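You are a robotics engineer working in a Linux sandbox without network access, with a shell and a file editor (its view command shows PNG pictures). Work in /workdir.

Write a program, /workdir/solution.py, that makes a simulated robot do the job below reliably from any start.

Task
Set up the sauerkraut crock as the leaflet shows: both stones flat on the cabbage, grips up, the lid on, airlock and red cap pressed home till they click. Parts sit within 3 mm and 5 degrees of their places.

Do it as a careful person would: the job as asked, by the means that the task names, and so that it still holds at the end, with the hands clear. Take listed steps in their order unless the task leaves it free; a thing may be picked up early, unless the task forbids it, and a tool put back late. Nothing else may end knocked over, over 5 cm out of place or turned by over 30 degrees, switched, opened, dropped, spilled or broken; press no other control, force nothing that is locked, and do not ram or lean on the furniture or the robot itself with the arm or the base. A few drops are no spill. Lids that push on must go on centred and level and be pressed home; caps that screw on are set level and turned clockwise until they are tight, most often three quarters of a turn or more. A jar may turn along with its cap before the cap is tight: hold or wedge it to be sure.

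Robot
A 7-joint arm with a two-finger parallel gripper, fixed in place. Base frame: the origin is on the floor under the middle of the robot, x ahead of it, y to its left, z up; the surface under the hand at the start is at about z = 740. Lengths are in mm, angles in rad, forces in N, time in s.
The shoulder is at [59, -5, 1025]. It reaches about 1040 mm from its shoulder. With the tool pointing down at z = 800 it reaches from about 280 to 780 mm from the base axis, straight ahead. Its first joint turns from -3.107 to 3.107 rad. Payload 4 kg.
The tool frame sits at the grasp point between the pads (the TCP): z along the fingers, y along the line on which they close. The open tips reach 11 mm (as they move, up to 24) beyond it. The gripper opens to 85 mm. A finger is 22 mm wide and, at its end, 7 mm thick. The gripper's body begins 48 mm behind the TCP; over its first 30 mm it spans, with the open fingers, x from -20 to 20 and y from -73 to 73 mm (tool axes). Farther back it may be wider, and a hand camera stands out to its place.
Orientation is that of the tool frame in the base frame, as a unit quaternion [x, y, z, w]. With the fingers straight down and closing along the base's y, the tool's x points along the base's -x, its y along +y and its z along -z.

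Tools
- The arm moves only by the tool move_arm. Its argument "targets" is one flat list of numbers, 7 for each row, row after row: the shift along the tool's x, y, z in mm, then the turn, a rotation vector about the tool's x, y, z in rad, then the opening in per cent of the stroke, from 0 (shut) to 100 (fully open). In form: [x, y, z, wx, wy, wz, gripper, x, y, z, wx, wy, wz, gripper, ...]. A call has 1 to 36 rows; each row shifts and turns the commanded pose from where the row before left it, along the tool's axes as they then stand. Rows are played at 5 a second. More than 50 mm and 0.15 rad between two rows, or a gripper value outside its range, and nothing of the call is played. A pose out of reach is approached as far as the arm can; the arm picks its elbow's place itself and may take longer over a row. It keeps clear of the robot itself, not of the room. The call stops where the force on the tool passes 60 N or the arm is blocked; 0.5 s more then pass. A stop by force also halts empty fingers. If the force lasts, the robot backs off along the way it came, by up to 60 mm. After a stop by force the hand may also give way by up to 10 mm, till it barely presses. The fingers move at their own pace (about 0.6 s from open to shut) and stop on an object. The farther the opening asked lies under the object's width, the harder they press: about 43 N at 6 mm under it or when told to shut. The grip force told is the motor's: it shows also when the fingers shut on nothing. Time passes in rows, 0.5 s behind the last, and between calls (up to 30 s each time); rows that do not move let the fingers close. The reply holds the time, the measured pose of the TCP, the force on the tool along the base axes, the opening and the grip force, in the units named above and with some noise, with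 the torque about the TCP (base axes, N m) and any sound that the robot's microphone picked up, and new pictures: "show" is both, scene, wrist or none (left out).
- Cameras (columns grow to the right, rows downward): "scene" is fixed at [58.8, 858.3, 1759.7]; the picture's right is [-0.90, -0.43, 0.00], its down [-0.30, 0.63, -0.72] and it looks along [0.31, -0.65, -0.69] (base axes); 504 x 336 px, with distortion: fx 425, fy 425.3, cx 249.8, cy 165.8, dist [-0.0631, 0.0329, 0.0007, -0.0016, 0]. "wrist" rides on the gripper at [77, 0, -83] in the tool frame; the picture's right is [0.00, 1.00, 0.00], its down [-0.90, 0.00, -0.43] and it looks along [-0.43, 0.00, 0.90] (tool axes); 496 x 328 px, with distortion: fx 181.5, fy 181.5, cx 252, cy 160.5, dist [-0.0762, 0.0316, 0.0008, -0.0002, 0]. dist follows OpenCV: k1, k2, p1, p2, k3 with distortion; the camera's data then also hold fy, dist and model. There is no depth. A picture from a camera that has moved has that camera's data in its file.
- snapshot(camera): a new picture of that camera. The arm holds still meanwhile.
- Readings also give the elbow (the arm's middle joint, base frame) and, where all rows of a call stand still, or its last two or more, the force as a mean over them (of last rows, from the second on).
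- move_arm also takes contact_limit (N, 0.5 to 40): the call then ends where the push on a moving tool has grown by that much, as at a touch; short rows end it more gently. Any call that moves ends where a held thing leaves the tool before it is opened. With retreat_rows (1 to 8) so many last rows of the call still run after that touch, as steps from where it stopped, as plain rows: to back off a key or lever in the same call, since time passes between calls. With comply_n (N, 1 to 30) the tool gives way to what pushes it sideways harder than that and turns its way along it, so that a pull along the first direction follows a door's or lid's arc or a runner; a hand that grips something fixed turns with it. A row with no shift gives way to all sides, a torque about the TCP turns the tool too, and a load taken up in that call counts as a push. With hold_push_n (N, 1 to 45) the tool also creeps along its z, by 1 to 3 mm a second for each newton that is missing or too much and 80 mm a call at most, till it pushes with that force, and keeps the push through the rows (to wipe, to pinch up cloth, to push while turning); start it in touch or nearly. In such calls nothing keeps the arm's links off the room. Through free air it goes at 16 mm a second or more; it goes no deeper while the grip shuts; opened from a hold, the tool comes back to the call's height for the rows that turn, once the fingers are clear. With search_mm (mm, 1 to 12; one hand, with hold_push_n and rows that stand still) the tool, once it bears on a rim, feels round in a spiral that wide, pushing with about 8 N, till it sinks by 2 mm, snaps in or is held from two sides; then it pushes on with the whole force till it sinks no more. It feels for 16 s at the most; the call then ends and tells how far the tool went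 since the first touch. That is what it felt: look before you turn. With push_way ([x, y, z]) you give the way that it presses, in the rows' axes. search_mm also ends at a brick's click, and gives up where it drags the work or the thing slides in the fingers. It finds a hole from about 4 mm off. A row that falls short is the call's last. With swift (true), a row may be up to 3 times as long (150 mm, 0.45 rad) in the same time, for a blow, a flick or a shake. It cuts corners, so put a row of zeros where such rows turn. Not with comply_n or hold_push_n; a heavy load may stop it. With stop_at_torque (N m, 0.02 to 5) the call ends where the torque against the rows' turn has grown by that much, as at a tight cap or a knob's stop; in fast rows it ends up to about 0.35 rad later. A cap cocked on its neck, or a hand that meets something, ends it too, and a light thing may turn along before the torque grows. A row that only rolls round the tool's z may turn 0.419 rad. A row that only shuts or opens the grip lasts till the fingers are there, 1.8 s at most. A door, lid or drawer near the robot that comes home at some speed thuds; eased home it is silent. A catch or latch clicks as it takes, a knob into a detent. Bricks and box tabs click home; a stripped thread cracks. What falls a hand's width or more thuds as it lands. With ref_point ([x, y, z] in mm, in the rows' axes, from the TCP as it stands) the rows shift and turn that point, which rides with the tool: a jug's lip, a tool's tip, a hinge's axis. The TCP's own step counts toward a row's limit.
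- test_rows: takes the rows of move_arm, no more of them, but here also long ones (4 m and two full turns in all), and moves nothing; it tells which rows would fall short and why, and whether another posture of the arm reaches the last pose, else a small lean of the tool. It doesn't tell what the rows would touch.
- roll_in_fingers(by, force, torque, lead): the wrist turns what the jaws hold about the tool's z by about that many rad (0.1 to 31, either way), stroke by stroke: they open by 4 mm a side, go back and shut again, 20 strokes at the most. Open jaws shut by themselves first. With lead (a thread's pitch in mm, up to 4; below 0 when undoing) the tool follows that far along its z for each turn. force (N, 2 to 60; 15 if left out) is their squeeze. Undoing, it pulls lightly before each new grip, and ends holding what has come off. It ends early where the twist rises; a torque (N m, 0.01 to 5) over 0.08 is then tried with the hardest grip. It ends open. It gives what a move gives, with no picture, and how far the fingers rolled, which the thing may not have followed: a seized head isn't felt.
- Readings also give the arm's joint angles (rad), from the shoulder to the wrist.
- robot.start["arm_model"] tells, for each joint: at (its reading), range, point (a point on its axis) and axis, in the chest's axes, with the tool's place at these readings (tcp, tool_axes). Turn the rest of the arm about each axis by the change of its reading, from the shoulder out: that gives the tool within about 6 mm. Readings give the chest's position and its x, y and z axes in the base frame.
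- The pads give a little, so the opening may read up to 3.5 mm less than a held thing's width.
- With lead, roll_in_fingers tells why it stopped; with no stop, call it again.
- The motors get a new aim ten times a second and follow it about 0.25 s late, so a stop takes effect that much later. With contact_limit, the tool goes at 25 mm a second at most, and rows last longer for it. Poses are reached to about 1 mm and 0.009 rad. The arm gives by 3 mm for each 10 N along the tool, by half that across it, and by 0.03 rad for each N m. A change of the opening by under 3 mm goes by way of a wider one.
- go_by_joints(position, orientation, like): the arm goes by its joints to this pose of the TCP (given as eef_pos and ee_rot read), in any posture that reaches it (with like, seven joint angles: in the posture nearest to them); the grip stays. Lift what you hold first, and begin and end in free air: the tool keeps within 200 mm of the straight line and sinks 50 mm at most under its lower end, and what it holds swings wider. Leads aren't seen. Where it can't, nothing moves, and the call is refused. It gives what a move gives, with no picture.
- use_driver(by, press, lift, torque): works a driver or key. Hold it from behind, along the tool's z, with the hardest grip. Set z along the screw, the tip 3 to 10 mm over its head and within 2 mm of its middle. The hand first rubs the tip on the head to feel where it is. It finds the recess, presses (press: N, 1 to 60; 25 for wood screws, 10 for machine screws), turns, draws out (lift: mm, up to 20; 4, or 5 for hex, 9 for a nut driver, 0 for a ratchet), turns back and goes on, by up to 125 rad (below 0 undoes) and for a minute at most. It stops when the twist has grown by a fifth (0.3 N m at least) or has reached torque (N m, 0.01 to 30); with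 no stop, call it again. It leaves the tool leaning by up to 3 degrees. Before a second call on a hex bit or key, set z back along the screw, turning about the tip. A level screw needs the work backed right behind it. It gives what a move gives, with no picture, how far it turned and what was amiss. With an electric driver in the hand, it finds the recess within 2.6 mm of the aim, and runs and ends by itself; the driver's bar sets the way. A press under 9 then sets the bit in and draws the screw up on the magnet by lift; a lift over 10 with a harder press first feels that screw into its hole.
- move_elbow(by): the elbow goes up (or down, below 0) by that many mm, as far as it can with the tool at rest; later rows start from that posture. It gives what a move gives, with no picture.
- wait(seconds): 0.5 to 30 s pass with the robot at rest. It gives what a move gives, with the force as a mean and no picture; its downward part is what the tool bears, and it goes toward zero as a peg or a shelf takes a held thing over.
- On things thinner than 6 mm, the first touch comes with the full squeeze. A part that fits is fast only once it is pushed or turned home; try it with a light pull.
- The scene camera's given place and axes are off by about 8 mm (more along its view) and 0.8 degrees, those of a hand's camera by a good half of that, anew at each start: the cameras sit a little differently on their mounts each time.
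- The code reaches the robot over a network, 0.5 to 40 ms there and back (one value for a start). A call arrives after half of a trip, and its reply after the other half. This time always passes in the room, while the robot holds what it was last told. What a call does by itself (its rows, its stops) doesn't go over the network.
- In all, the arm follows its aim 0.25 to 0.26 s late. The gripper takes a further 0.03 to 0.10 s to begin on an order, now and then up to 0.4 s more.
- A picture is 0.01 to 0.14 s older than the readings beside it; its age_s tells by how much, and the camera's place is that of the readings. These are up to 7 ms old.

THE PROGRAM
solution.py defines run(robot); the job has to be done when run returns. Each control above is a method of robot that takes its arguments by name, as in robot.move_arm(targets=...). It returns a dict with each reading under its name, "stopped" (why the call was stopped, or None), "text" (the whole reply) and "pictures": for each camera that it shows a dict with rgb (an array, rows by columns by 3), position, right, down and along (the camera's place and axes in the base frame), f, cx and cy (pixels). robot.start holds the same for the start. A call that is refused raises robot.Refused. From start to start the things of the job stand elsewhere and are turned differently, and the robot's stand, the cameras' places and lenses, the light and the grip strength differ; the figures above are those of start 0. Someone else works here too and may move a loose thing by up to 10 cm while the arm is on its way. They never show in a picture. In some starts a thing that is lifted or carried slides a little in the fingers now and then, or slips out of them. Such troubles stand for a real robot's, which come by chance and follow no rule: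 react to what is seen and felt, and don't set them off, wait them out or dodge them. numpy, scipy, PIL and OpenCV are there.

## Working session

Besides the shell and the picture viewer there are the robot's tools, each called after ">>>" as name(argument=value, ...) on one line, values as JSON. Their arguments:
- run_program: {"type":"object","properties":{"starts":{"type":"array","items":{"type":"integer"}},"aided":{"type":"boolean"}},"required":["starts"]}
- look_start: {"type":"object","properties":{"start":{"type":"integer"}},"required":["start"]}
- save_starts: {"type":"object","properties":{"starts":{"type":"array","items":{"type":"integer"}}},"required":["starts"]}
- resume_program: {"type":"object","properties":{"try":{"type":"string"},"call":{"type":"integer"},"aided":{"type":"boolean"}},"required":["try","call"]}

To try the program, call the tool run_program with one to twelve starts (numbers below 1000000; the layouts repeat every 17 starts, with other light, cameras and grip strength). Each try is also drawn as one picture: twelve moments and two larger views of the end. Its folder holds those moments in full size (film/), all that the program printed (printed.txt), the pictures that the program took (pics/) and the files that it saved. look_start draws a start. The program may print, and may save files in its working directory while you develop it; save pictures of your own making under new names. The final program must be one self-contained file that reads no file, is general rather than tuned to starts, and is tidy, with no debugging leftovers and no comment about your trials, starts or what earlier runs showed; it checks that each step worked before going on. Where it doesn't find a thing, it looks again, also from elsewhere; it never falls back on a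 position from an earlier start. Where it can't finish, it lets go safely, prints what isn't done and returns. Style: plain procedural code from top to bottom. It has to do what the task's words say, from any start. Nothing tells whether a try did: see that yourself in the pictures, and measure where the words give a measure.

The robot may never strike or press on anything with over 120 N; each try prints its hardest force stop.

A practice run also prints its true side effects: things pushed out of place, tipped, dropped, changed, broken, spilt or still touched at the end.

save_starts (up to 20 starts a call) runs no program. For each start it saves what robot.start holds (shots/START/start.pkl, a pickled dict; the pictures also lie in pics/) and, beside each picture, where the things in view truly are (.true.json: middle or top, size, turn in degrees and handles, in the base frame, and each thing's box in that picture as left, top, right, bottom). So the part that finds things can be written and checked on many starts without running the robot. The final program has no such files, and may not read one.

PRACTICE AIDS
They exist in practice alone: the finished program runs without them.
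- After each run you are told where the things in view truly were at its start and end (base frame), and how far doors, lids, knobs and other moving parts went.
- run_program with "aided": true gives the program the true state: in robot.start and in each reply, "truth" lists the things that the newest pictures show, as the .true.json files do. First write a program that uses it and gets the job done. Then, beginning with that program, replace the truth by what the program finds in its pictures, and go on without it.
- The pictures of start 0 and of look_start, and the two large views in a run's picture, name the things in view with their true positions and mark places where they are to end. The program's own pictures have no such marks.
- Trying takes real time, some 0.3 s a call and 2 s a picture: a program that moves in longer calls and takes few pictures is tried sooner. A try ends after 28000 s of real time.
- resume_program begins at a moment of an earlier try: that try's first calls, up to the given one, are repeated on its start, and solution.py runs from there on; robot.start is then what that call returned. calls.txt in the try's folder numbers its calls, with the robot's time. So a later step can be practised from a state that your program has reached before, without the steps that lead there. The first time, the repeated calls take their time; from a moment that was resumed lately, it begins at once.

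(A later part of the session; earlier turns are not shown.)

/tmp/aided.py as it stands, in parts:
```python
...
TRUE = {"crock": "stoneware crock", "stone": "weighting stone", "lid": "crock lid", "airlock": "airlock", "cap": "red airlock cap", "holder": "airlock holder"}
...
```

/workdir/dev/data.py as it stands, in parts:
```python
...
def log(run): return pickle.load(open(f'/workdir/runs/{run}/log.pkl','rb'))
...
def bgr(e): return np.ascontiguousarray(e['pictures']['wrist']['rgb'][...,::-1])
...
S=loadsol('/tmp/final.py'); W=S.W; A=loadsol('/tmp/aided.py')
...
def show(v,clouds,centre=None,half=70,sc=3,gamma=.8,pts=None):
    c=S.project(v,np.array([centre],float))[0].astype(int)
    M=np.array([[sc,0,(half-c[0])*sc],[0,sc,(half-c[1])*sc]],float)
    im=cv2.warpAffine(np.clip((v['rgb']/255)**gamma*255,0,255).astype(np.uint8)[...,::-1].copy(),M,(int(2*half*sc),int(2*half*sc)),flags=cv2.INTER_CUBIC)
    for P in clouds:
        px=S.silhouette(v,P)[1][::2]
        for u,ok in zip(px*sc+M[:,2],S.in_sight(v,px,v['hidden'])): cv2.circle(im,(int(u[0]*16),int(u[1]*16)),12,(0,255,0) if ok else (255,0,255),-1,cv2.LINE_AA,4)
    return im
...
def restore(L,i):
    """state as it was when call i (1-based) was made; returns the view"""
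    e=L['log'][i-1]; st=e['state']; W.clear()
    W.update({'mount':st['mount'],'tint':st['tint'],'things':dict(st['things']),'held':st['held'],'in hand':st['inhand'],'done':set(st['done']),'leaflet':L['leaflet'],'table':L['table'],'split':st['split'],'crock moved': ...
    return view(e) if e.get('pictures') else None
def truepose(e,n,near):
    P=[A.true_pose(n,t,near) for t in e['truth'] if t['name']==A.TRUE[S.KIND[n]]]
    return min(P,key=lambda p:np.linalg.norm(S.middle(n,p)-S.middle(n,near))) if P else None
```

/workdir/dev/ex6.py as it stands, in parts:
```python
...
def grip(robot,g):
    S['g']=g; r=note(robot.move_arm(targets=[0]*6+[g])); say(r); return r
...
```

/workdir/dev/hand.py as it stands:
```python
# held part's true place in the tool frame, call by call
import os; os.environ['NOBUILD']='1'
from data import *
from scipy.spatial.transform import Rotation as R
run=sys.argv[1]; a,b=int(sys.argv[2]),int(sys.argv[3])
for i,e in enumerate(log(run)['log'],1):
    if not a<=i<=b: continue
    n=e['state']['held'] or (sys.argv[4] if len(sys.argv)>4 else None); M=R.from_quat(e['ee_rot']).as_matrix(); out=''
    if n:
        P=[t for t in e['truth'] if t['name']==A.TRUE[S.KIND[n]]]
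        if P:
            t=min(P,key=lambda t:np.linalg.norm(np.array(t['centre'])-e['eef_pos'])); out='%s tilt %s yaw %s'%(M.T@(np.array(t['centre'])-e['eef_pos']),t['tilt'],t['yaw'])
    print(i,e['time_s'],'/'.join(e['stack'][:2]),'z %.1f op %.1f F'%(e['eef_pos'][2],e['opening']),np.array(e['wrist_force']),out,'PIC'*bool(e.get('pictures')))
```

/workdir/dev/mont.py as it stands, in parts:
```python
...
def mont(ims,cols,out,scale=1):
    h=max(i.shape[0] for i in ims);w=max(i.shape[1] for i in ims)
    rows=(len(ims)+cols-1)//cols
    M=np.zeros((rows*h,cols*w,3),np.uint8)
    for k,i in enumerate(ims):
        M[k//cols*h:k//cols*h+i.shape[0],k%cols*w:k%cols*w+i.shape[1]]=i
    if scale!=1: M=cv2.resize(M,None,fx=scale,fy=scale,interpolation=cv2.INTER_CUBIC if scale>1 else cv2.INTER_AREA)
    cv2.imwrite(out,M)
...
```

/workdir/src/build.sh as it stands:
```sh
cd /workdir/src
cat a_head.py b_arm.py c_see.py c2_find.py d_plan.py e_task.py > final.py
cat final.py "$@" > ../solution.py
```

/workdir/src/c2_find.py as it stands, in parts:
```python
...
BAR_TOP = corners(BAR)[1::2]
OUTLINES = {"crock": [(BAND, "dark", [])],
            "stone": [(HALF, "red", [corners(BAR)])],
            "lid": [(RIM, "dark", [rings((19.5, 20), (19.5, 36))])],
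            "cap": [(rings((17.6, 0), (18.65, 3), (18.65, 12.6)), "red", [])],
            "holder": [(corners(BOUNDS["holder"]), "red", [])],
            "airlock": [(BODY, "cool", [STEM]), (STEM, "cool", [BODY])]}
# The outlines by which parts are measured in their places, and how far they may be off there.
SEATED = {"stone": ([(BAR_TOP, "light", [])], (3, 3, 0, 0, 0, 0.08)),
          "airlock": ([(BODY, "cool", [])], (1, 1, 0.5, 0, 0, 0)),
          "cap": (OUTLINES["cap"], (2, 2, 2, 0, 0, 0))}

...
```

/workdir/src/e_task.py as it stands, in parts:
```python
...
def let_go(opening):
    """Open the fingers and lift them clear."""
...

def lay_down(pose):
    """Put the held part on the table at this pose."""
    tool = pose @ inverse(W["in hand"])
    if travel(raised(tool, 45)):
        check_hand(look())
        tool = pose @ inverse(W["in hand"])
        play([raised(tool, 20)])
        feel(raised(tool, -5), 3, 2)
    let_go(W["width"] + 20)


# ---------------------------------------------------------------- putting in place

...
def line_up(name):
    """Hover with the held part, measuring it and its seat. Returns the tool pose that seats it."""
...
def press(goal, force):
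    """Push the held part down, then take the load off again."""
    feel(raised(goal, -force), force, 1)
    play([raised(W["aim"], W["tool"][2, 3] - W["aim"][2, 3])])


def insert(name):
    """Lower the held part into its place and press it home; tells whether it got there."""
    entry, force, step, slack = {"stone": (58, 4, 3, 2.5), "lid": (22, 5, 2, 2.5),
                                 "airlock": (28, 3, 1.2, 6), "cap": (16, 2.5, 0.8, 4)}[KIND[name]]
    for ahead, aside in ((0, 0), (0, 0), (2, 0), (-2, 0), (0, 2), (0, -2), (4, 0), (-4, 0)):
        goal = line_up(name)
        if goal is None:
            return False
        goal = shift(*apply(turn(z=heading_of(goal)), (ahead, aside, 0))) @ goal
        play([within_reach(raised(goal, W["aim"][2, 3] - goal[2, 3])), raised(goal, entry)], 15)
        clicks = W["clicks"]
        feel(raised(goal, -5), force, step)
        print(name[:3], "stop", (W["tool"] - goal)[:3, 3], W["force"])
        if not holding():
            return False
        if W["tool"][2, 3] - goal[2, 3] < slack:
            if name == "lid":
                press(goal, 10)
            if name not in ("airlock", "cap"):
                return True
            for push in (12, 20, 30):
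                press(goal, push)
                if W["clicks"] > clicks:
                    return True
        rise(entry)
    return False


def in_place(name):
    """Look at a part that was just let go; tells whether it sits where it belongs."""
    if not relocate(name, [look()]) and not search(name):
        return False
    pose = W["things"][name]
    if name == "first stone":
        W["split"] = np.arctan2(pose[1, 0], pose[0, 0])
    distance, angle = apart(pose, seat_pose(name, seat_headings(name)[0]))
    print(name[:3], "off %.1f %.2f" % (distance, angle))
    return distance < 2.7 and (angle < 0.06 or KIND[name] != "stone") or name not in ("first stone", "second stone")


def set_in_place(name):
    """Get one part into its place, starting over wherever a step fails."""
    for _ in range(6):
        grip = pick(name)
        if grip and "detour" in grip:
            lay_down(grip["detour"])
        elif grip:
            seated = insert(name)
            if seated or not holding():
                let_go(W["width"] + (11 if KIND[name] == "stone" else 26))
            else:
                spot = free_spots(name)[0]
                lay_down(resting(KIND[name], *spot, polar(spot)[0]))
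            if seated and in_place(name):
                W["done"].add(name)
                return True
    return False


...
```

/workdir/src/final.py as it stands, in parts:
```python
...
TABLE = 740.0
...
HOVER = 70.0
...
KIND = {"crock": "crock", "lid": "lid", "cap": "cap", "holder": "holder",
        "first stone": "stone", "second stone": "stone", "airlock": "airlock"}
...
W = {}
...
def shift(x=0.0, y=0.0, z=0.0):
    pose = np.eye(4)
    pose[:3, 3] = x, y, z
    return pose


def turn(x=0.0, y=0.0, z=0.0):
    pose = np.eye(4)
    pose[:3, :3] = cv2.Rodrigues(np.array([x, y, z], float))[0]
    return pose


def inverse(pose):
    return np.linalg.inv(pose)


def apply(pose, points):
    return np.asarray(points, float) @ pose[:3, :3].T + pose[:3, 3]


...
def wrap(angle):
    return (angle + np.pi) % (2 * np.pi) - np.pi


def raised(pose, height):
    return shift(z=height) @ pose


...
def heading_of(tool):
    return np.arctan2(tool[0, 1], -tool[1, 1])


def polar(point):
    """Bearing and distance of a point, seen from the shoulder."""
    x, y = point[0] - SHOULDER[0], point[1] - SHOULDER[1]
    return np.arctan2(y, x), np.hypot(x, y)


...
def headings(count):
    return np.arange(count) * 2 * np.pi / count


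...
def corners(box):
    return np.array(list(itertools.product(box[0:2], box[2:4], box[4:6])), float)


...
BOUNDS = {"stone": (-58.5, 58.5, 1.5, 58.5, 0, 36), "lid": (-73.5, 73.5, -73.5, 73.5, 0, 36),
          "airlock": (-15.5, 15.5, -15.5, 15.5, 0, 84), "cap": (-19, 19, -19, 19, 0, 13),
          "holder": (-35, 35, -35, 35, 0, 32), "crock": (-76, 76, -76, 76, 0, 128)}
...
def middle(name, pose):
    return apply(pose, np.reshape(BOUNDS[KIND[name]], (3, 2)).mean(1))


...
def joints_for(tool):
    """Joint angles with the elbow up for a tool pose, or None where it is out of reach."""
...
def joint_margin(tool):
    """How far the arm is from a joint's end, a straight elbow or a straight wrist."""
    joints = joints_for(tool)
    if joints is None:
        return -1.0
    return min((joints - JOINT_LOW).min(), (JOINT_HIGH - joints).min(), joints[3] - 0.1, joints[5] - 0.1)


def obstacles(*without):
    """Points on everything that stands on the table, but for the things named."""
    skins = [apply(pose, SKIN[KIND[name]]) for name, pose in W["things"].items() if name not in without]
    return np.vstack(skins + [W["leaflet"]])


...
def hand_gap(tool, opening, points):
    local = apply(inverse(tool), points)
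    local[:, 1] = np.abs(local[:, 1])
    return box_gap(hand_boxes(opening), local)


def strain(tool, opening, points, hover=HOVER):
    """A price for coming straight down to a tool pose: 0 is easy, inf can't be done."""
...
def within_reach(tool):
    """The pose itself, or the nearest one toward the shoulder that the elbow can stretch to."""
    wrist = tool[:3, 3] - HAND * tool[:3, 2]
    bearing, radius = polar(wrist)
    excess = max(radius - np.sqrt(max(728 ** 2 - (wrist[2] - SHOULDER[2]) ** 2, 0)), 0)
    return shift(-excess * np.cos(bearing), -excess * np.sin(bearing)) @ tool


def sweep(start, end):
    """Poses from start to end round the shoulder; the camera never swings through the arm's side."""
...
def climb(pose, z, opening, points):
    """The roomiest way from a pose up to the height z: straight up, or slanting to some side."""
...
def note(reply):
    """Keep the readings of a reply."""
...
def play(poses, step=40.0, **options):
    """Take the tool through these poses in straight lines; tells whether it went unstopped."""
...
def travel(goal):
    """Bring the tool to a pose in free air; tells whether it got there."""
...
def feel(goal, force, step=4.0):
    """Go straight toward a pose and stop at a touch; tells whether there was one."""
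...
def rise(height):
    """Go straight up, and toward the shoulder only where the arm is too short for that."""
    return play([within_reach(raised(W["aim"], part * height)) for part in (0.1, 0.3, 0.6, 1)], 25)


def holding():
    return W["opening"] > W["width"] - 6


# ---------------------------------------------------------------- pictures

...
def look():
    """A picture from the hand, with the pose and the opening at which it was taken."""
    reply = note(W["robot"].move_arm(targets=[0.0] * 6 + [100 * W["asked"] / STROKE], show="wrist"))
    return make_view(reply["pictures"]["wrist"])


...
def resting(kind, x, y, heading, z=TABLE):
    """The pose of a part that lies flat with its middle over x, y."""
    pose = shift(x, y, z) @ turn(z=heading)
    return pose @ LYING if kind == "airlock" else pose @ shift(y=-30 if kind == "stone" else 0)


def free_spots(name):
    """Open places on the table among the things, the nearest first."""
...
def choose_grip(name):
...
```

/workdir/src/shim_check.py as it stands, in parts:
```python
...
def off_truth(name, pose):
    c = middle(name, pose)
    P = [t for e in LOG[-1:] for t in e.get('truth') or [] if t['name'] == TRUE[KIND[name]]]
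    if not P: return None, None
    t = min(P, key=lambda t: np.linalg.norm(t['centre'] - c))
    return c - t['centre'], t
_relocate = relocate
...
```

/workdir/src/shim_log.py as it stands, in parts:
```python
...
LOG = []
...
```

View /workdir/viz/a.png

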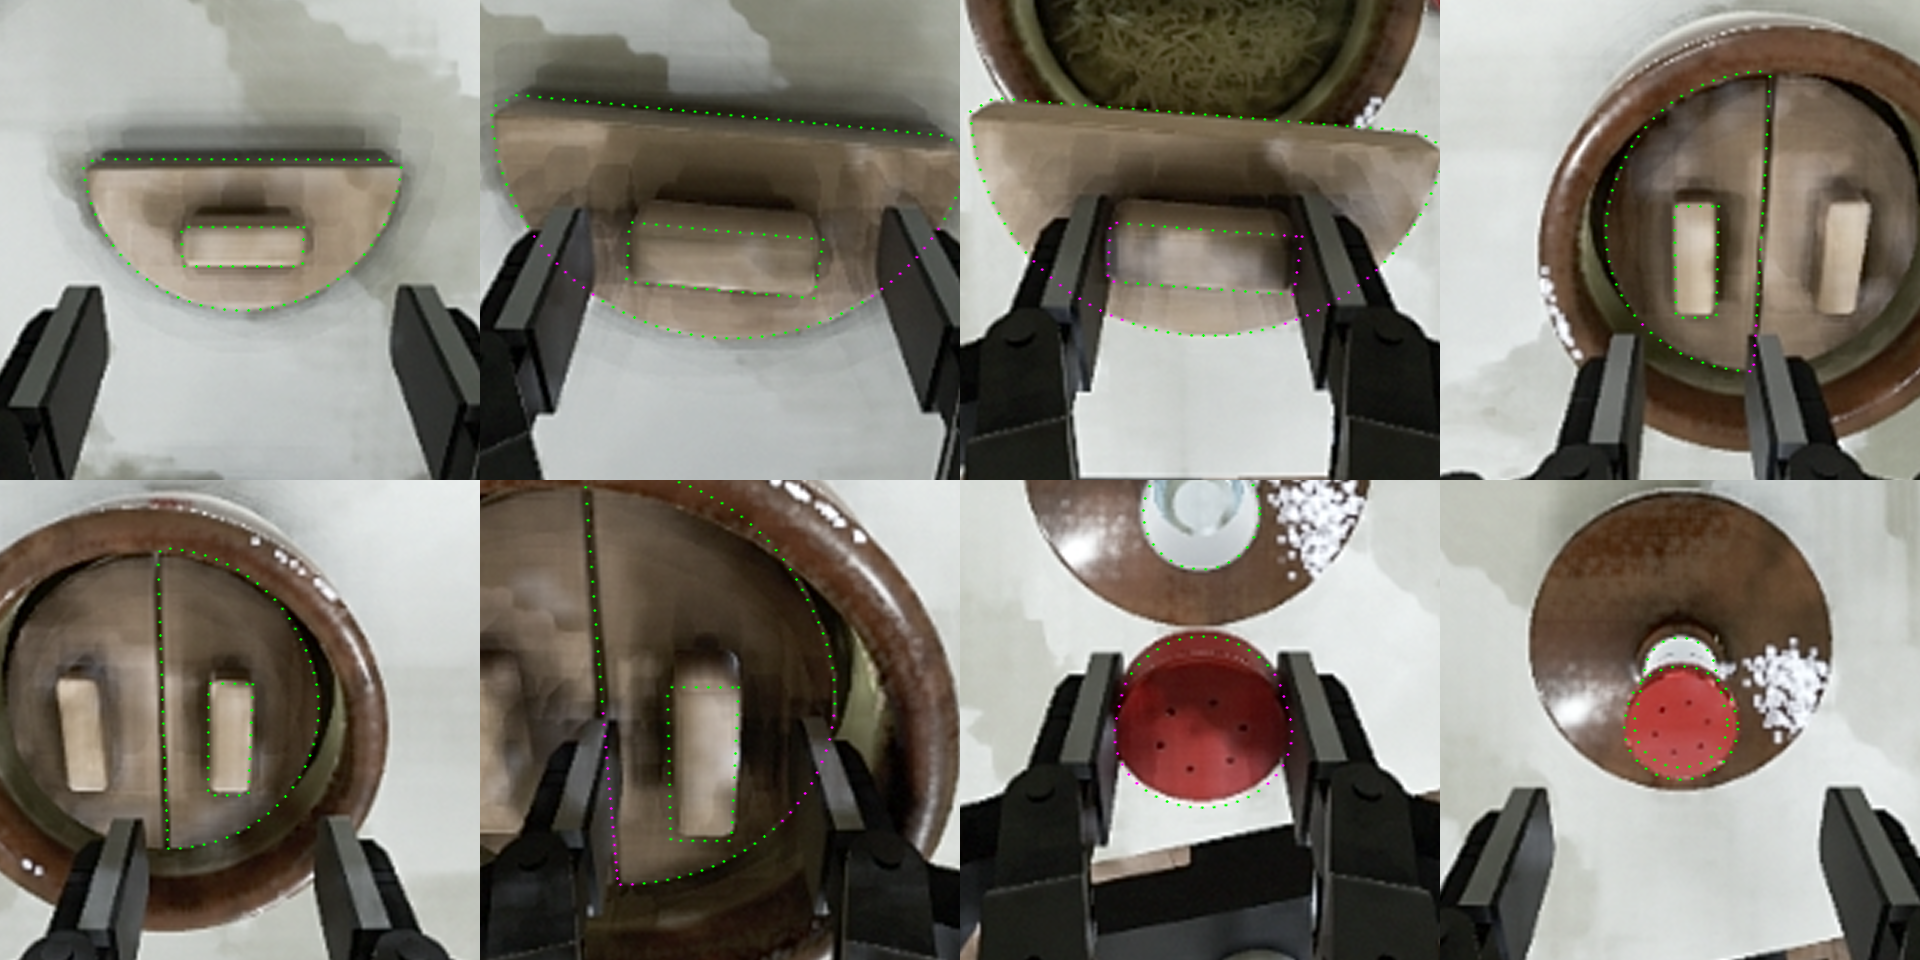

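```bash
cd /workdir
python - <<'E'
p='/workdir/src/e_task.py'; s=open(p).read()
a=s.index('def lay_down('); b=s.index('# ---------------------------------------------------------------- putting')
s=s[:a]+'''def lower(goal, force, step):
    """Feel down to a pose and 14 mm beyond; a stop on the way is tried twice. Returns the height over the pose."""
    for _ in range(2):
        feel(raised(goal, -14), force, step)
        if W["tool"][2, 3] - goal[2, 3] < 3:
            break
    return W["tool"][2, 3] - goal[2, 3]


def lay_down(pose):
    """Put the held part on the table at this pose; tells whether the hand is free."""
    if holding() and travel(raised(pose @ inverse(W["in hand"]), 45)):
        check_hand(look())
        tool = pose @ inverse(W["in hand"])
        play([raised(tool, 25)])
        if lower(tool, 3, 2) > 12 and holding():
            rise(HOVER)
            return False
    elif holding():
        return False
    let_go(W["width"] + 20)
    return True


def put_aside():
    """Lay the held part on a free spot, or else on what is under it."""
    name, points = W["held"], obstacles(W["held"])
    poses = [resting(KIND[name], *spot, angle) for spot in free_spots(name)[:24:6] for angle in headings(12)]
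    poses.sort(key=lambda pose: strain(pose @ inverse(W["in hand"]), W["width"] + 20, points))
    if not any(lay_down(pose) for pose in poses[:4]):
        lower(raised(W["aim"], TABLE + 20 - W["aim"][2, 3]), 3, 4)
        let_go(W["width"] + 12)


'''+s[b:]
a=s.index('def insert('); b=s.index('def in_place(')
s=s[:a]+'''def insert(name):
    """Lower the held part into its place and press it home; tells whether it got there."""
    entry, force, step, slack = {"stone": (62, 4, 3, 9), "lid": (26, 5, 2, 9),
                                 "airlock": (32, 3, 1.2, 12), "cap": (20, 2.5, 0.8, 6)}[KIND[name]]
    for ahead, aside in ((0, 0), (0, 0), (2, 0), (-2, 0), (0, 2), (0, -2), (4, 0), (-4, 0)):
        goal = line_up(name)
        if goal is None:
            return False
        goal = shift(*apply(turn(z=heading_of(goal)), (ahead, aside, 0))) @ goal
        berth = shift(*apply(turn(z=W["split"]), (0, -2 * (name == "second stone"), 0)))
        play([within_reach(raised(goal, W["aim"][2, 3] - goal[2, 3])), raised(berth @ goal, entry)], 15)
        clicks = W["clicks"]
        height = lower(berth @ goal, force, step)
        print(name[:3], "stop %.1f" % height, end="; ")
        if holding() and height >= slack:
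            held = W["in hand"]
            check_hand(look())
            height = (W["tool"] @ W["in hand"] - goal @ held)[2, 3]
        if not holding():
            return False
        if height < slack or W["clicks"] > clicks:
            goal = raised(goal, W["tool"][2, 3] - goal[2, 3])
            if name == "second stone":
                play([raised(berth @ goal, 3), raised(goal, 3)])
                lower(goal, force, 2)
            if name == "lid":
                press(goal, 10)
            if name not in ("airlock", "cap"):
                return True
            for push in (12, 20, 30):
                press(goal, push)
                if W["clicks"] > clicks:
                    return True
        rise(entry)
    return False


'''+s[b:]
s=s.replace('''        if grip and "detour" in grip:
            lay_down(grip["detour"])
''','''        if grip and "detour" in grip:
            if not lay_down(grip["detour"]):
                put_aside()
''').replace('''                spot = free_spots(name)[0]
                lay_down(resting(KIND[name], *spot, polar(spot)[0]))
''','''                put_aside()
''').replace('''    print(name[:3], "off %.1f %.2f" % (distance, angle))\n''','')
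s=s.replace('''    feel(raised(goal, -force), force, 1)''','''    feel(raised(goal, -force - 5), force, 1)''')
open(p,'w').write(s)
p='/workdir/src/c2_find.py'; s=open(p).read()
s=s.replace('''SEATED = {"stone": ([(BAR_TOP, "light", [])]''','''SEATED = {"stone": ([(BAR_TOP, "light", [corners((-19, 19, 20, 30.6, 17, 28))])]''').replace('(OUTLINES["cap"], (2, 2, 2, 0, 0, 0))','(OUTLINES["cap"], (2, 2, 0, 0, 0, 0))')
open(p,'w').write(s)
E
cat > src/shim_fix.py <<'E'

# data collection: the truth replaces what was seen
def true_pose(name, t, old):
    c = np.array(t['centre']); yaw = np.radians(t['yaw']); k = KIND[name]
    if k == 'airlock' and t['tilt'] > 45: return resting(k, c[0], c[1], yaw + np.pi / 2)
    if k in ('lid', 'cap', 'crock', 'airlock'): return shift(*(c - middle(name, old))) @ old
    return shift(*c) @ turn(z=yaw) @ shift(*-np.reshape(BOUNDS[k], (3, 2)).mean(1))
def relocate(name, views, reach=130):
    ok = _relocate(name, views, reach)
    d, t = off_truth(name, W['things'][name])
    if t is None: return ok
    if not ok or np.linalg.norm(d) > 6: print('see', len(LOG), name, ok, d, t['tilt'])
    W['things'][name] = true_pose(name, t, W['things'][name]); W['crock moved'] = False
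    return True
def check_hand(view):
    name = W['held']; d, t = off_truth(name, W['tool'] @ W['in hand'])
    if d is not None and np.linalg.norm(d) < 40:
        if np.linalg.norm(d) > 2.5 and 'pick' not in LOG[-1]['stack']: print('SLID', len(LOG), name, -W['tool'][:3, :3].T @ d, 'tilt', t['tilt'])
        W['in hand'] = inverse(W['tool']) @ shift(*-d) @ W['tool'] @ W['in hand']
E
sh src/build.sh shim_log.py shim_check.py shim_fix.py
```

```text
(no output)
```

>>> run_program(starts=[28,29,30,31,32,33,34,35], aided=true)

```text
start 28: the program ran to its end; ended at 186 s after 108 calls; force stops 0; side effects: none; picture: runs/019_start28/film.png
truly, at the start (base frame, mm): stoneware crock middle [560.0, 288.0, 804.0], turned -129.0 degrees; weighting stone middle [338.0, 409.0, 758.0], turned -118.0 degrees; weighting stone middle [723.0, 433.0, 758.0], turned 109.0 degrees; crock lid middle [467.0, 593.0, 758.0], turned 52.0 degrees; airlock middle [226.0, 686.0, 756.0], turned 108.0 degrees; red airlock cap middle [578.0, 466.0, 746.0], turned 148.0 degrees
truly, at the end (base frame, mm): stoneware crock middle [560.0, 288.0, 804.0], turned -129.0 degrees; weighting stone middle [586.0, 273.0, 836.0], turned -120.0 degrees; weighting stone middle [723.0, 433.0, 758.0], turned 109.0 degrees; crock lid middle [467.0, 593.0, 758.0], turned 52.0 degrees; airlock middle [226.0, 686.0, 756.0], turned 108.0 degrees; red airlock cap middle [578.0, 466.0, 746.0], turned 148.0 degrees; airlock holder middle [286.0, 633.0, 756.0], turned -45.0 degrees
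fir stop 0.2; see 31 first stone True [-27.4  44.2   0.2] 0
see 34 first stone False [-23.3  38.4   0. ] 0
SLID 42 first stone [ 0.8 -0.1  4.1] tilt 0
fir stop 0.6; see 47 first stone True [-28.1  45.5   0.6] 0
see 50 first stone False [-20.9  39.2   0. ] 0
see 61 first stone True [-23.8  42.6   0. ] 0
see 64 first stone True [-7.6 25.6  0. ] 0
fir stop -0.3; see 74 first stone True [-27.   43.2  -0.3] 0
see 77 first stone True [-23.5  36.4   0. ] 0
fir stop 0.3; see 90 first stone True [-26.9  42.8   0.3] 0
see 93 first stone True [-24.1  37.3   0. ] 0
fir stop 0.4; see 106 first stone True [-29.1  44.8   0.4] 0
Not done: first stone
END done [] t 185.9 calls 108 pics 35 cpu 14

start 29: the program ran to its end; ended at 246 s after 110 calls; force stops 0; side effects: none; picture: runs/019_start29/film.png
truly, at the start (base frame, mm): stoneware crock middle [538.0, 418.0, 804.0], turned 152.0 degrees; weighting stone middle [367.0, 493.0, 758.0], turned -149.0 degrees; weighting stone middle [609.0, 243.0, 758.0], turned -129.0 degrees; crock lid middle [511.0, 678.0, 758.0], turned -42.0 degrees; airlock middle [234.0, 488.0, 756.0], turned 34.0 degrees; red airlock cap middle [710.0, 373.0, 746.0], turned -73.0 degrees
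truly, at the end (base frame, mm): stoneware crock middle [538.0, 418.0, 804.0], turned 152.0 degrees; crock lid middle [538.0, 420.0, 879.0], turned -57.0 degrees; airlock middle [538.0, 420.0, 917.0], turned -91.0 degrees; red airlock cap middle [710.0, 373.0, 746.0], turned -73.0 degrees; airlock holder middle [228.0, 592.0, 756.0], turned -50.0 degrees
fir stop -0.3; sec stop 0.4; lid stop -0.2; air stop 0.5; Not done: cap
END done ['airlock', 'first stone', 'lid', 'second stone'] t 246.5 calls 110 pics 27 cpu 21

start 30: the program ran to its end; ended at 268 s after 127 calls; force stops 0; side effects: none; picture: runs/019_start30/film.png
truly, at the start (base frame, mm): stoneware crock middle [186.0, 613.0, 804.0], turned -174.0 degrees; weighting stone middle [80.0, 398.0, 758.0], turned 51.0 degrees; weighting stone middle [365.0, 495.0, 758.0], turned 162.0 degrees; crock lid middle [-66.0, 709.0, 758.0], turned -81.0 degrees; airlock middle [68.0, 540.0, 756.0], turned 1.0 degrees; red airlock cap middle [395.0, 746.0, 746.0], turned 6.0 degrees
truly, at the end (base frame, mm): stoneware crock middle [186.0, 613.0, 804.0], turned -174.0 degrees; crock lid middle [186.0, 614.0, 879.0], turned -111.0 degrees; airlock middle [186.0, 614.0, 917.0], turned 92.0 degrees; red airlock cap middle [395.0, 746.0, 746.0], turned 6.0 degrees; airlock holder middle [-245.0, 600.0, 756.0], turned 0.0 degrees
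see 23 first stone False [49. 52.  0.] 0
SLID 37 first stone [-0.5  0.7  3.4] tilt 0
fir stop 0.2; SLID 54 second stone [-0.6  0.3  8.9] tilt 0
sec stop 0.8; lid stop 0.6; see 86 airlock False [-0.3  0.8 -0.5] 90
see 89 airlock False [ 0.   0.  -0.5] 90
air stop 0.9; Not done: cap
END done ['airlock', 'first stone', 'lid', 'second stone'] t 267.9 calls 126 pics 35 cpu 21

start 31: the program ran to its end; ended at 390 s after 197 calls; force stops 0; side effects: none; picture: runs/019_start31/film.png
truly, at the start (base frame, mm): stoneware crock middle [625.0, -84.0, 804.0], turned 99.0 degrees; weighting stone middle [574.0, 115.0, 758.0], turned 2.0 degrees; weighting stone middle [493.0, -309.0, 758.0], turned 98.0 degrees; crock lid middle [743.0, 193.0, 758.0], turned -90.0 degrees; airlock middle [725.0, 364.0, 756.0], turned 97.0 degrees; red airlock cap middle [744.0, 70.0, 746.0], turned -109.0 degrees; airlock holder middle [615.0, 329.0, 756.0], turned -86.0 degrees
truly, at the end (base frame, mm): stoneware crock middle [625.0, -84.0, 804.0], turned 99.0 degrees; crock lid middle [625.0, -84.0, 879.0], turned -122.0 degrees; airlock middle [625.0, -84.0, 917.0], turned -132.0 degrees; red airlock cap middle [625.0, -84.0, 956.0], turned -122.0 degrees; airlock holder middle [615.0, 329.0, 756.0], turned -86.0 degrees
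see 28 first stone False [71.  8.  0.] 0
fir stop 0.2; sec stop -0.0; lid stop 0.3;   ! 131 267.9 ['play', 'travel', 'line_up', 'insert'] ['heard: thud'] stopped in row 9: the held thing left the tool; the commanded pose is now the measured one [653.6 199.2 920.1] 0.0
air stop 1.5; see 172 airlock False [-0.1 -1.5  0.3] 0
see 187 airlock False [0. 0. 0.] 0
cap stop 1.1; END done ['airlock', 'cap', 'first stone', 'lid', 'second stone'] t 390.4 calls 197 pics 45 cpu 24

start 32: the program ran to its end; ended at 412 s after 231 calls; force stops 0; side effects: none; picture: runs/019_start32/film.png
truly, at the start (base frame, mm): stoneware crock middle [521.0, 307.0, 804.0], turned -42.0 degrees; weighting stone middle [411.0, 509.0, 758.0], turned 131.0 degrees; weighting stone middle [701.0, 194.0, 758.0], turned -12.0 degrees; crock lid middle [557.0, 574.0, 758.0], turned -36.0 degrees; airlock middle [298.0, 463.0, 756.0], turned -62.0 degrees; red airlock cap middle [732.0, 328.0, 746.0], turned -153.0 degrees
truly, at the end (base frame, mm): stoneware crock middle [521.0, 307.0, 804.0], turned -42.0 degrees; crock lid middle [522.0, 307.0, 879.0], turned -50.0 degrees; airlock middle [522.0, 307.0, 917.0], turned -108.0 degrees; red airlock cap middle [522.0, 307.0, 956.0], turned -153.0 degrees; airlock holder middle [321.0, 598.0, 756.0], turned -45.0 degrees
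fir stop 0.4; see 40 first stone True [ 36.7 -40.8   0.4] 0
fir stop 0.4; see 57 first stone True [ 40.5 -26.    0.4] 0
see 63 first stone False [ 5.1 -3.8  0. ] 0
fir stop -0.4; sec stop 3.2; lid stop 0.6;   ! 130 247.8 ['play', 'travel', 'line_up', 'insert'] [] stopped in row 2: the held thing left the tool; the commanded pose is now the measured one [283.1 456.1 845. ] 0.1
  ! 148 271.7 ['play', 'travel', 'line_up', 'insert'] [] stopped in row 10: the held thing left the tool; the commanded pose is now the measured one [363.1 514.9 934.9] 0.0
air stop 1.1; cap stop 1.3; END done ['airlock', 'cap', 'first stone', 'lid', 'second stone'] t 412.0 calls 231 pics 56 cpu 23

start 33: the program ran to its end; ended at 819 s after 462 calls; force stops 0; side effects: none; picture: runs/019_start33/film.png
truly, at the start (base frame, mm): stoneware crock middle [473.0, -172.0, 804.0], turned 72.0 degrees; weighting stone middle [664.0, -190.0, 758.0], turned -72.0 degrees; weighting stone middle [643.0, -420.0, 758.0], turned 132.0 degrees; crock lid middle [698.0, 54.0, 758.0], turned -93.0 degrees; airlock middle [664.0, 211.0, 756.0], turned -4.0 degrees; red airlock cap middle [815.0, -166.0, 746.0], turned 45.0 degrees; airlock holder middle [600.0, 195.0, 756.0], turned -90.0 degrees
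truly, at the end (base frame, mm): stoneware crock middle [473.0, -172.0, 804.0], turned 72.0 degrees; crock lid middle [474.0, -173.0, 879.0], turned -108.0 degrees; airlock middle [474.0, -173.0, 917.0], turned 152.0 degrees; red airlock cap middle [678.0, -84.0, 746.0], turned -156.0 degrees; airlock holder middle [600.0, 195.0, 756.0], turned -90.0 degrees
fir stop 0.6; sec stop 0.0; lid stop 0.4; air stop 0.4;   ! 123 271.5 ['play', 'travel', 'line_up', 'insert'] ['heard: thud'] stopped in row 12: the held thing left the tool; the commanded pose is now the measured one [ 809.4 -164.2  992.2] 0.0
see 143 airlock False [0. 0. 0.] 0
cap stop 9.7; cap stop 9.9; see 160 airlock False [0. 0. 0.] 0
cap stop 9.5; cap stop 9.4; see 177 airlock False [0. 0. 0.] 0
cap stop 9.2; cap stop 9.5; see 194 airlock False [0. 0. 0.] 0
cap stop 9.3; cap stop 9.7; cap stop 10.1; cap stop 9.3; cap stop 9.9; cap stop 9.7; see 256 airlock False [0. 0. 0.] 0
cap stop 9.8; cap stop 10.1; see 273 airlock False [0. 0. 0.] 0
cap stop 9.8; cap stop 9.7;   ! 287 537.8 ['play', 'travel', 'lay_down', '<genexpr>'] [] stopped in row 33: the held thing left the tool; the commanded pose is now the measured one [691.4 -73.9 810.6] 0.3
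cap stop 10.1; cap stop 9.3; cap stop 10.1; see 331 airlock False [0. 0. 0.] 0
cap stop 9.1; see 338 airlock False [0. 0. 0.] 0
cap stop 9.9; cap stop 9.7; cap stop 9.4; cap stop 9.8; cap stop 9.7; cap stop 9.7; cap stop 9.8; cap stop 10.0; cap stop 10.0; cap stop 10.1; cap stop 9.3; cap stop 9.3;   ! 457 809.8 ['play', 'rise', 'pick', 'set_in_place'] [] stopped in row 5: the held thing left the tool; the commanded pose is now the measured one [673.5 -84.1 835.1] 0.0
Not done: cap
END done ['airlock', 'first stone', 'lid', 'second stone'] t 818.6 calls 462 pics 119 cpu 35

start 34: the program ran to its end; ended at 472 s after 228 calls; force stops 0; side effects: none; picture: runs/019_start34/film.png
truly, at the start (base frame, mm): stoneware crock middle [408.0, -87.0, 804.0], turned -78.0 degrees; weighting stone middle [527.0, 129.0, 758.0], turned -166.0 degrees; weighting stone middle [584.0, -80.0, 758.0], turned 14.0 degrees; crock lid middle [696.0, 79.0, 758.0], turned -97.0 degrees; airlock middle [507.0, 333.0, 756.0], turned 151.0 degrees; red airlock cap middle [715.0, -89.0, 746.0], turned 89.0 degrees; airlock holder middle [440.0, 295.0, 756.0], turned -87.0 degrees
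truly, at the end (base frame, mm): stoneware crock middle [408.0, -87.0, 804.0], turned -78.0 degrees; crock lid middle [409.0, -88.0, 879.0], turned -68.0 degrees; airlock middle [409.0, -88.0, 917.0], turned 25.0 degrees; red airlock cap middle [409.0, -88.0, 956.0], turned 73.0 degrees; airlock holder middle [440.0, 295.0, 756.0], turned -87.0 degrees
SLID 63 first stone [1.  0.8 4.5] tilt 0
fir stop -0.0; see 75 second stone False [ 26. -83.   0.] 0
SLID 89 second stone [-0.2 -0.1 12.1] tilt 0
  ! 94 203.7 ['play', 'feel', 'lower', 'insert'] [] stopped in row 1: the held thing left the tool; the commanded pose is now the measured one [415.1 -59.2 937.3] 0.0
sec stop 2.9; see 100 second stone False [144.  64. -78.] 0
sec stop -0.5; lid stop 0.2;   ! 170 360.0 ['play', 'travel', 'line_up', 'insert'] [] stopped in row 8: the held thing left the tool; the commanded pose is now the measured one [584.2 261.5 906.9] 0.0
air stop 0.8; see 210 airlock False [0. 0. 0.] 0
cap stop 6.7; see 218 airlock False [0. 0. 0.] 0
cap stop 1.0; END done ['airlock', 'cap', 'first stone', 'lid', 'second stone'] t 471.5 calls 228 pics 63 cpu 31

start 35: the program ran to its end; ended at 221 s after 127 calls; force stops 0; side effects: none; picture: runs/019_start35/film.png
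truly, at the start (base frame, mm): stoneware crock middle [626.0, -247.0, 804.0], turned -70.0 degrees; weighting stone middle [740.0, 200.0, 758.0], turned -76.0 degrees; weighting stone middle [624.0, -418.0, 758.0], turned -37.0 degrees; crock lid middle [602.0, -2.0, 758.0], turned -135.0 degrees; airlock middle [434.0, 17.0, 756.0], turned 124.0 degrees; red airlock cap middle [402.0, -220.0, 746.0], turned -87.0 degrees; airlock holder middle [550.0, 195.0, 756.0], turned -90.0 degrees
truly, at the end (base frame, mm): stoneware crock middle [626.0, -247.0, 804.0], turned -70.0 degrees; weighting stone middle [740.0, 200.0, 758.0], turned -76.0 degrees; weighting stone middle [642.0, -221.0, 836.0], turned -30.0 degrees; crock lid middle [602.0, -2.0, 758.0], turned -135.0 degrees; airlock middle [434.0, 17.0, 756.0], turned 124.0 degrees; red airlock cap middle [402.0, -220.0, 746.0], turned -87.0 degrees; leaflet middle [857.0, -248.0, 873.0], turned -85.0 degrees; airlock holder middle [550.0, 195.0, 756.0], turned -90.0 degrees
fir stop 0.2; see 41 first stone False [ 10.1 -45.1   0. ] 0
see 45 first stone False [0. 0. 0.] 0
see 50 crock True [6.1 1.4 0. ] 0
fir stop -0.5; see 55 first stone True [-13.8 -51.2  -0.5] 0
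see 62 first stone False [0. 0. 0.] 0
fir stop 0.2; see 74 first stone True [-14.7 -50.2   0.2] 0
see 81 first stone False [0. 0. 0.] 0
see 87 crock True [6.5 2.2 0. ] 0
fir stop -0.3; see 92 first stone True [-16.2 -54.9  -0.3] 0
see 98 first stone False [0. 0. 0.] 0
fir stop -0.1; see 109 first stone True [ 14.1 -43.2  -0.1] 0
see 115 first stone False [0. 0. 0.] 0
fir stop 0.3; see 125 first stone True [  8.2 -45.7   0.3] 0
Not done: first stone
END done [] t 221.1 calls 127 pics 37 cpu 15
```

```bash
cd /workdir/dev; cat > t4.py <<'E'
import os; os.environ['NOBUILD']='1'
from data import *
for run in [f'019_start{s}' for s in (31,32,33,34)]:
    L=log(run)['log']; t0=0
    for i,e in enumerate(L,1):
        if e['stack'][:2]==['fingers','pick']: t0=e['time_s']; p0=e['eef_pos']
        if e['stopped'] and 'left the tool' in e['stopped']:
            n=e['state']['held']; nx=[f for f in L[i:] if f.get('pictures')][:2]
            P=[t for f in nx for t in f['truth'] if t['name']==A.TRUE[S.KIND[n]]][-1:]
            print(run[9:],i,n,'after %.1fs'%(e['time_s']-t0),np.array(p0),np.array(e['eef_pos']),'->',[(t['centre'],t['tilt'],t['yaw']) for t in P])
L=log('019_start33'); ims=[]
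for i in [j for j in range(105,150) if L['log'][j-1].get('pictures')][:12]:
    v=restore(L,i); t=truepose(v['e'],'cap',W['things']['cap'])
    if t is not None:
        im=show(v,[],S.middle('cap',t),half=50,sc=3); cv2.putText(im,str(i),(3,14),0,.5,(255,0,0),1); ims.append(im)
mont(ims,6,'/workdir/viz/a.png')
E
cp ../src/final.py /tmp/final.py; python t4.py
```

```text
31 131 airlock after 5.8s [652.8 198.5 766.4] [653.6 199.2 920.1] -> [([674.0, 188.0, 756.0], 90, -118.0)]
32 130 airlock after 3.4s [283.6 454.1 766.3] [283.1 456.1 845. ] -> [([380.0, 525.0, 756.0], 90, -54.0)]
32 148 airlock after 6.0s [364.  511.7 765.2] [363.1 514.9 934.9] -> [([427.0, 557.0, 756.0], 90, -55.0)]
33 123 cap after 5.2s [ 808.8 -165.   765.5] [ 809.4 -164.2  992.2] -> [([844.0, -134.0, 746.0], 180, 175.0)]
33 287 cap after 108.2s [689.5 -73.5 765. ] [691.4 -73.9 810.6] -> [([678.0, -83.0, 746.0], 180, -141.0)]
33 457 cap after 3.2s [673.8 -83.4 766.9] [673.5 -84.1 835.1] -> [([678.0, -84.0, 746.0], 180, -156.0)]
34 94 second stone after 12.4s [558.9  -1.  784.6] [415.1 -59.2 937.3] -> [([414.0, -61.0, 836.0], 0, -16.0)]
34 170 airlock after 4.4s [584.4 260.5 766.5] [584.2 261.5 906.9] -> [([602.0, 318.0, 756.0], 90, -18.0)]
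```

View /workdir/viz/a.png

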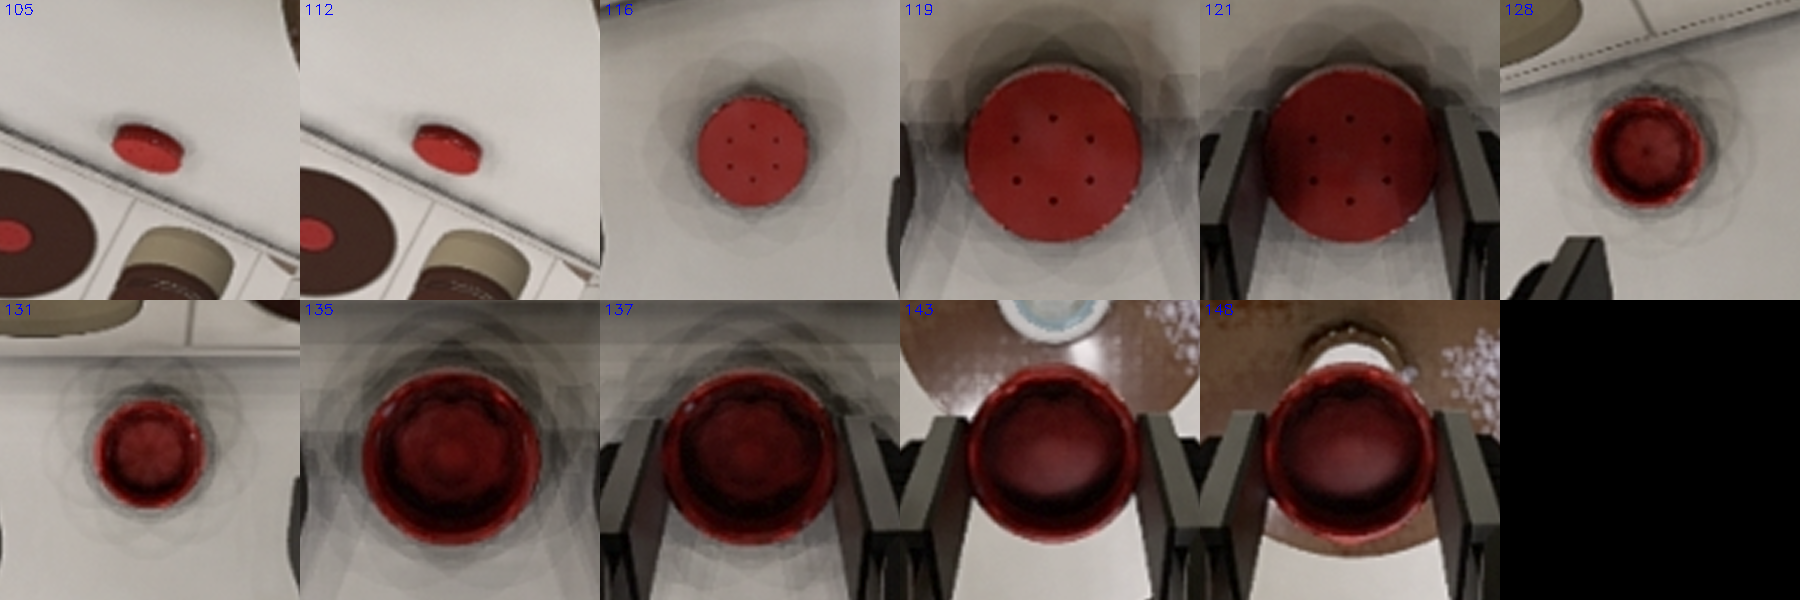

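```bash
cd /workdir
cd dev; cat > t4.py <<'E'
from data import *
def pp(p): 
    j=S.joints_for(p); return '%s rel %.0f lean %.0f q %s'%(p[:3,3],np.degrees(S.wrap(S.heading_of(p)-S.polar(p[:3,3])[0])),np.degrees(np.arccos(-p[2,2].clip(-1,1))),None if j is None else j.round(2).tolist())
for run in ('019_start29','019_start30'):
    L=log(run); i=max(j for j,e in enumerate(L['log'],1) if 'approach' in e['stack']); restore(L,i); e=L['log'][i-1]; W['clicks']=0; S.note(e); W['aim']=W['tool']
    W['work area']=S.ConvexHull([S.middle(n,p)[:2] for n,p in W['things'].items()]).equations
    g=S.choose_grip('cap'); goal=S.raised(g['like']@g['pose'],70); print(pp(W['aim']),e['joint angles'],'\n',pp(goal))
    pts=S.obstacles(None)
    for z in (1030,1090,1160):
        up,dn=(S.climb(p,z,63,pts) for p in (W['aim'],goal)); print(z,bool(up),bool(dn))
        if up and dn: print([ (round(S.joint_margin(p),2),int(S.hand_gap(p,63,pts))) for p in S.sweep(up[-1],dn[-1])])
ims=[]
for run,i in (('019_start31',172),('019_start31',187),('019_start33',143),('019_start33',148),('019_start30',86),('019_start30',89),('019_start28',31),('019_start35',41)):
    v=restore(log(run),i); ims.append(bgr(v['e']))
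mont(ims,4,'/workdir/viz/a.png')
E
python t4.py
```

```text
[ 544.5  410.6 1002.6] rel -100 lean 52 q [0.32, 0.93, 0.0, 0.92, -0.88, 1.56, -1.23] [0.262, 0.932, -0.138, 0.918, -0.78, 1.518, -1.267] 
 [706.7 373.6 835.7] rel -0 lean 11 q [0.52, 1.13, 0.0, 0.65, 0.0, 1.17, -0.0]
1030 True True
[(np.float64(0.36), 40), (np.float64(0.28), 40), (np.float64(0.19), 40), (np.float64(0.09), 40), (np.float64(0.06), 40), (np.float64(0.04), 40), (np.float64(0.02), 40), (np.float64(-0.0), 40), (np.float64(-0.02), 40), (np.float64(-0.03), 40), (np.float64(-0.04), 40), (np.float64(-0.04), 40), (np.float64(-0.04), 40), (np.float64(-0.03), 40), (np.float64(-0.02), 40), (np.float64(-0.01), 40), (np.float64(0.01), 40), (np.float64(0.03), 40), (np.float64(0.05), 40), (np.float64(0.08), 40), (np.float64(0.11), 40), (np.float64(0.14), 40), (np.float64(0.18), 40), (np.float64(0.18), 40), (np.float64(0.18), 40), (np.float64(0.18), 40), (np.float64(0.18), 40), (np.float64(0.18), 40)]
1090 True True
[(np.float64(0.24), 40), (np.float64(0.14), 40), (np.float64(0.06), 40), (np.float64(0.03), 40), (np.float64(-0.0), 40), (np.float64(-0.03), 40), (np.float64(-0.06), 40), (np.float64(-0.08), 40), (np.float64(-0.1), 40), (np.float64(-0.11), 40), (np.float64(-0.12), 40), (np.float64(-0.13), 40), (np.float64(-0.13), 40), (np.float64(-0.12), 40), (np.float64(-0.12), 40), (np.float64(-0.1), 40), (np.float64(-0.09), 40), (np.float64(-0.07), 40), (np.float64(-0.04), 40), (np.float64(-0.01), 40), (np.float64(0.02), 40), (np.float64(0.05), 40), (np.float64(0.09), 40), (np.float64(0.12), 40), (np.float64(0.16), 40), (np.float64(0.18), 40), (np.float64(0.18), 40), (np.float64(0.18), 40)]
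1160 True True
[(np.float64(0.08), 40), (np.float64(0.03), 40), (np.float64(-0.01), 40), (np.float64(-0.05), 40), (np.float64(-0.09), 40), (np.float64(-0.12), 40), (np.float64(-0.15), 40), (np.float64(-0.17), 40), (np.float64(-0.19), 40), (np.float64(-0.21), 40), (np.float64(-0.22), 40), (np.float64(-0.23), 40), (np.float64(-0.23), 40), (np.float64(-0.23), 40), (np.float64(-0.23), 40), (np.float64(-0.22), 40), (np.float64(-0.2), 40), (np.float64(-0.18), 40), (np.float64(-0.16), 40), (np.float64(-0.13), 40), (np.float64(-0.1), 40), (np.float64(-0.07), 40), (np.float64(-0.03), 40), (np.float64(0.01), 40), (np.float64(0.05), 40), (np.float64(0.09), 40), (np.float64(0.13), 40), (np.float64(0.17), 40)]
[ 175.4  615.  1005.5] rel 101 lean 45 q [1.74, 0.86, 0.0, 0.95, 0.77, 1.52, 1.29] [1.463, 0.965, -0.745, 0.935, 1.299, 1.789, 1.122] 
 [391.7 741.5 836.5] rel -6 lean 20 q [1.17, 1.22, 0.0, 0.48, 0.05, 1.09, -0.13]
1030 True True
[(np.float64(0.4), 40), (np.float64(0.32), 40), (np.float64(0.23), 40), (np.float64(0.11), 40), (np.float64(0.09), 40), (np.float64(0.07), 40), (np.float64(0.05), 40), (np.float64(0.03), 40), (np.float64(0.02), 40), (np.float64(0.02), 40), (np.float64(0.01), 40), (np.float64(0.01), 40), (np.float64(0.02), 40), (np.float64(0.03), 40), (np.float64(0.04), 40), (np.float64(0.06), 40), (np.float64(0.08), 40), (np.float64(0.1), 40), (np.float64(0.13), 40), (np.float64(0.16), 40), (np.float64(0.18), 40), (np.float64(0.18), 40), (np.float64(0.18), 40), (np.float64(0.18), 40), (np.float64(0.18), 40), (np.float64(0.18), 40), (np.float64(0.18), 40), (np.float64(0.18), 40), (np.float64(0.18), 40), (np.float64(0.18), 40)]
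1090 True True
[(np.float64(0.27), 40), (np.float64(0.16), 40), (np.float64(0.07), 40), (np.float64(0.04), 40), (np.float64(0.01), 40), (np.float64(-0.01), 40), (np.float64(-0.03), 40), (np.float64(-0.05), 40), (np.float64(-0.06), 40), (np.float64(-0.07), 40), (np.float64(-0.08), 40), (np.float64(-0.08), 40), (np.float64(-0.07), 40), (np.float64(-0.06), 40), (np.float64(-0.05), 40), (np.float64(-0.04), 40), (np.float64(-0.02), 40), (np.float64(0.01), 40), (np.float64(0.03), 40), (np.float64(0.06), 40), (np.float64(0.1), 40), (np.float64(0.13), 40), (np.float64(0.17), 40), (np.float64(0.18), 40), (np.float64(0.18), 40), (np.float64(0.18), 40), (np.float64(0.18), 40), (np.float64(0.18), 40), (np.float64(0.18), 40), (np.float64(0.18), 40)]
1160 True True
[(np.float64(0.07), 40), (np.float64(0.03), 40), (np.float64(-0.01), 40), (np.float64(-0.05), 40), (np.float64(-0.08), 40), (np.float64(-0.1), 40), (np.float64(-0.13), 40), (np.float64(-0.15), 40), (np.float64(-0.16), 40), (np.float64(-0.18), 40), (np.float64(-0.18), 40), (np.float64(-0.19), 40), (np.float64(-0.18), 40), (np.float64(-0.18), 40), (np.float64(-0.17), 40), (np.float64(-0.15), 40), (np.float64(-0.13), 40), (np.float64(-0.11), 40), (np.float64(-0.08), 40), (np.float64(-0.05), 40), (np.float64(-0.02), 40), (np.float64(0.02), 40), (np.float64(0.05), 40), (np.float64(0.09), 40), (np.float64(0.14), 40), (np.float64(0.18), 40), (np.float64(0.18), 40), (np.float64(0.18), 40), (np.float64(0.18), 40), (np.float64(0.18), 40)]
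```

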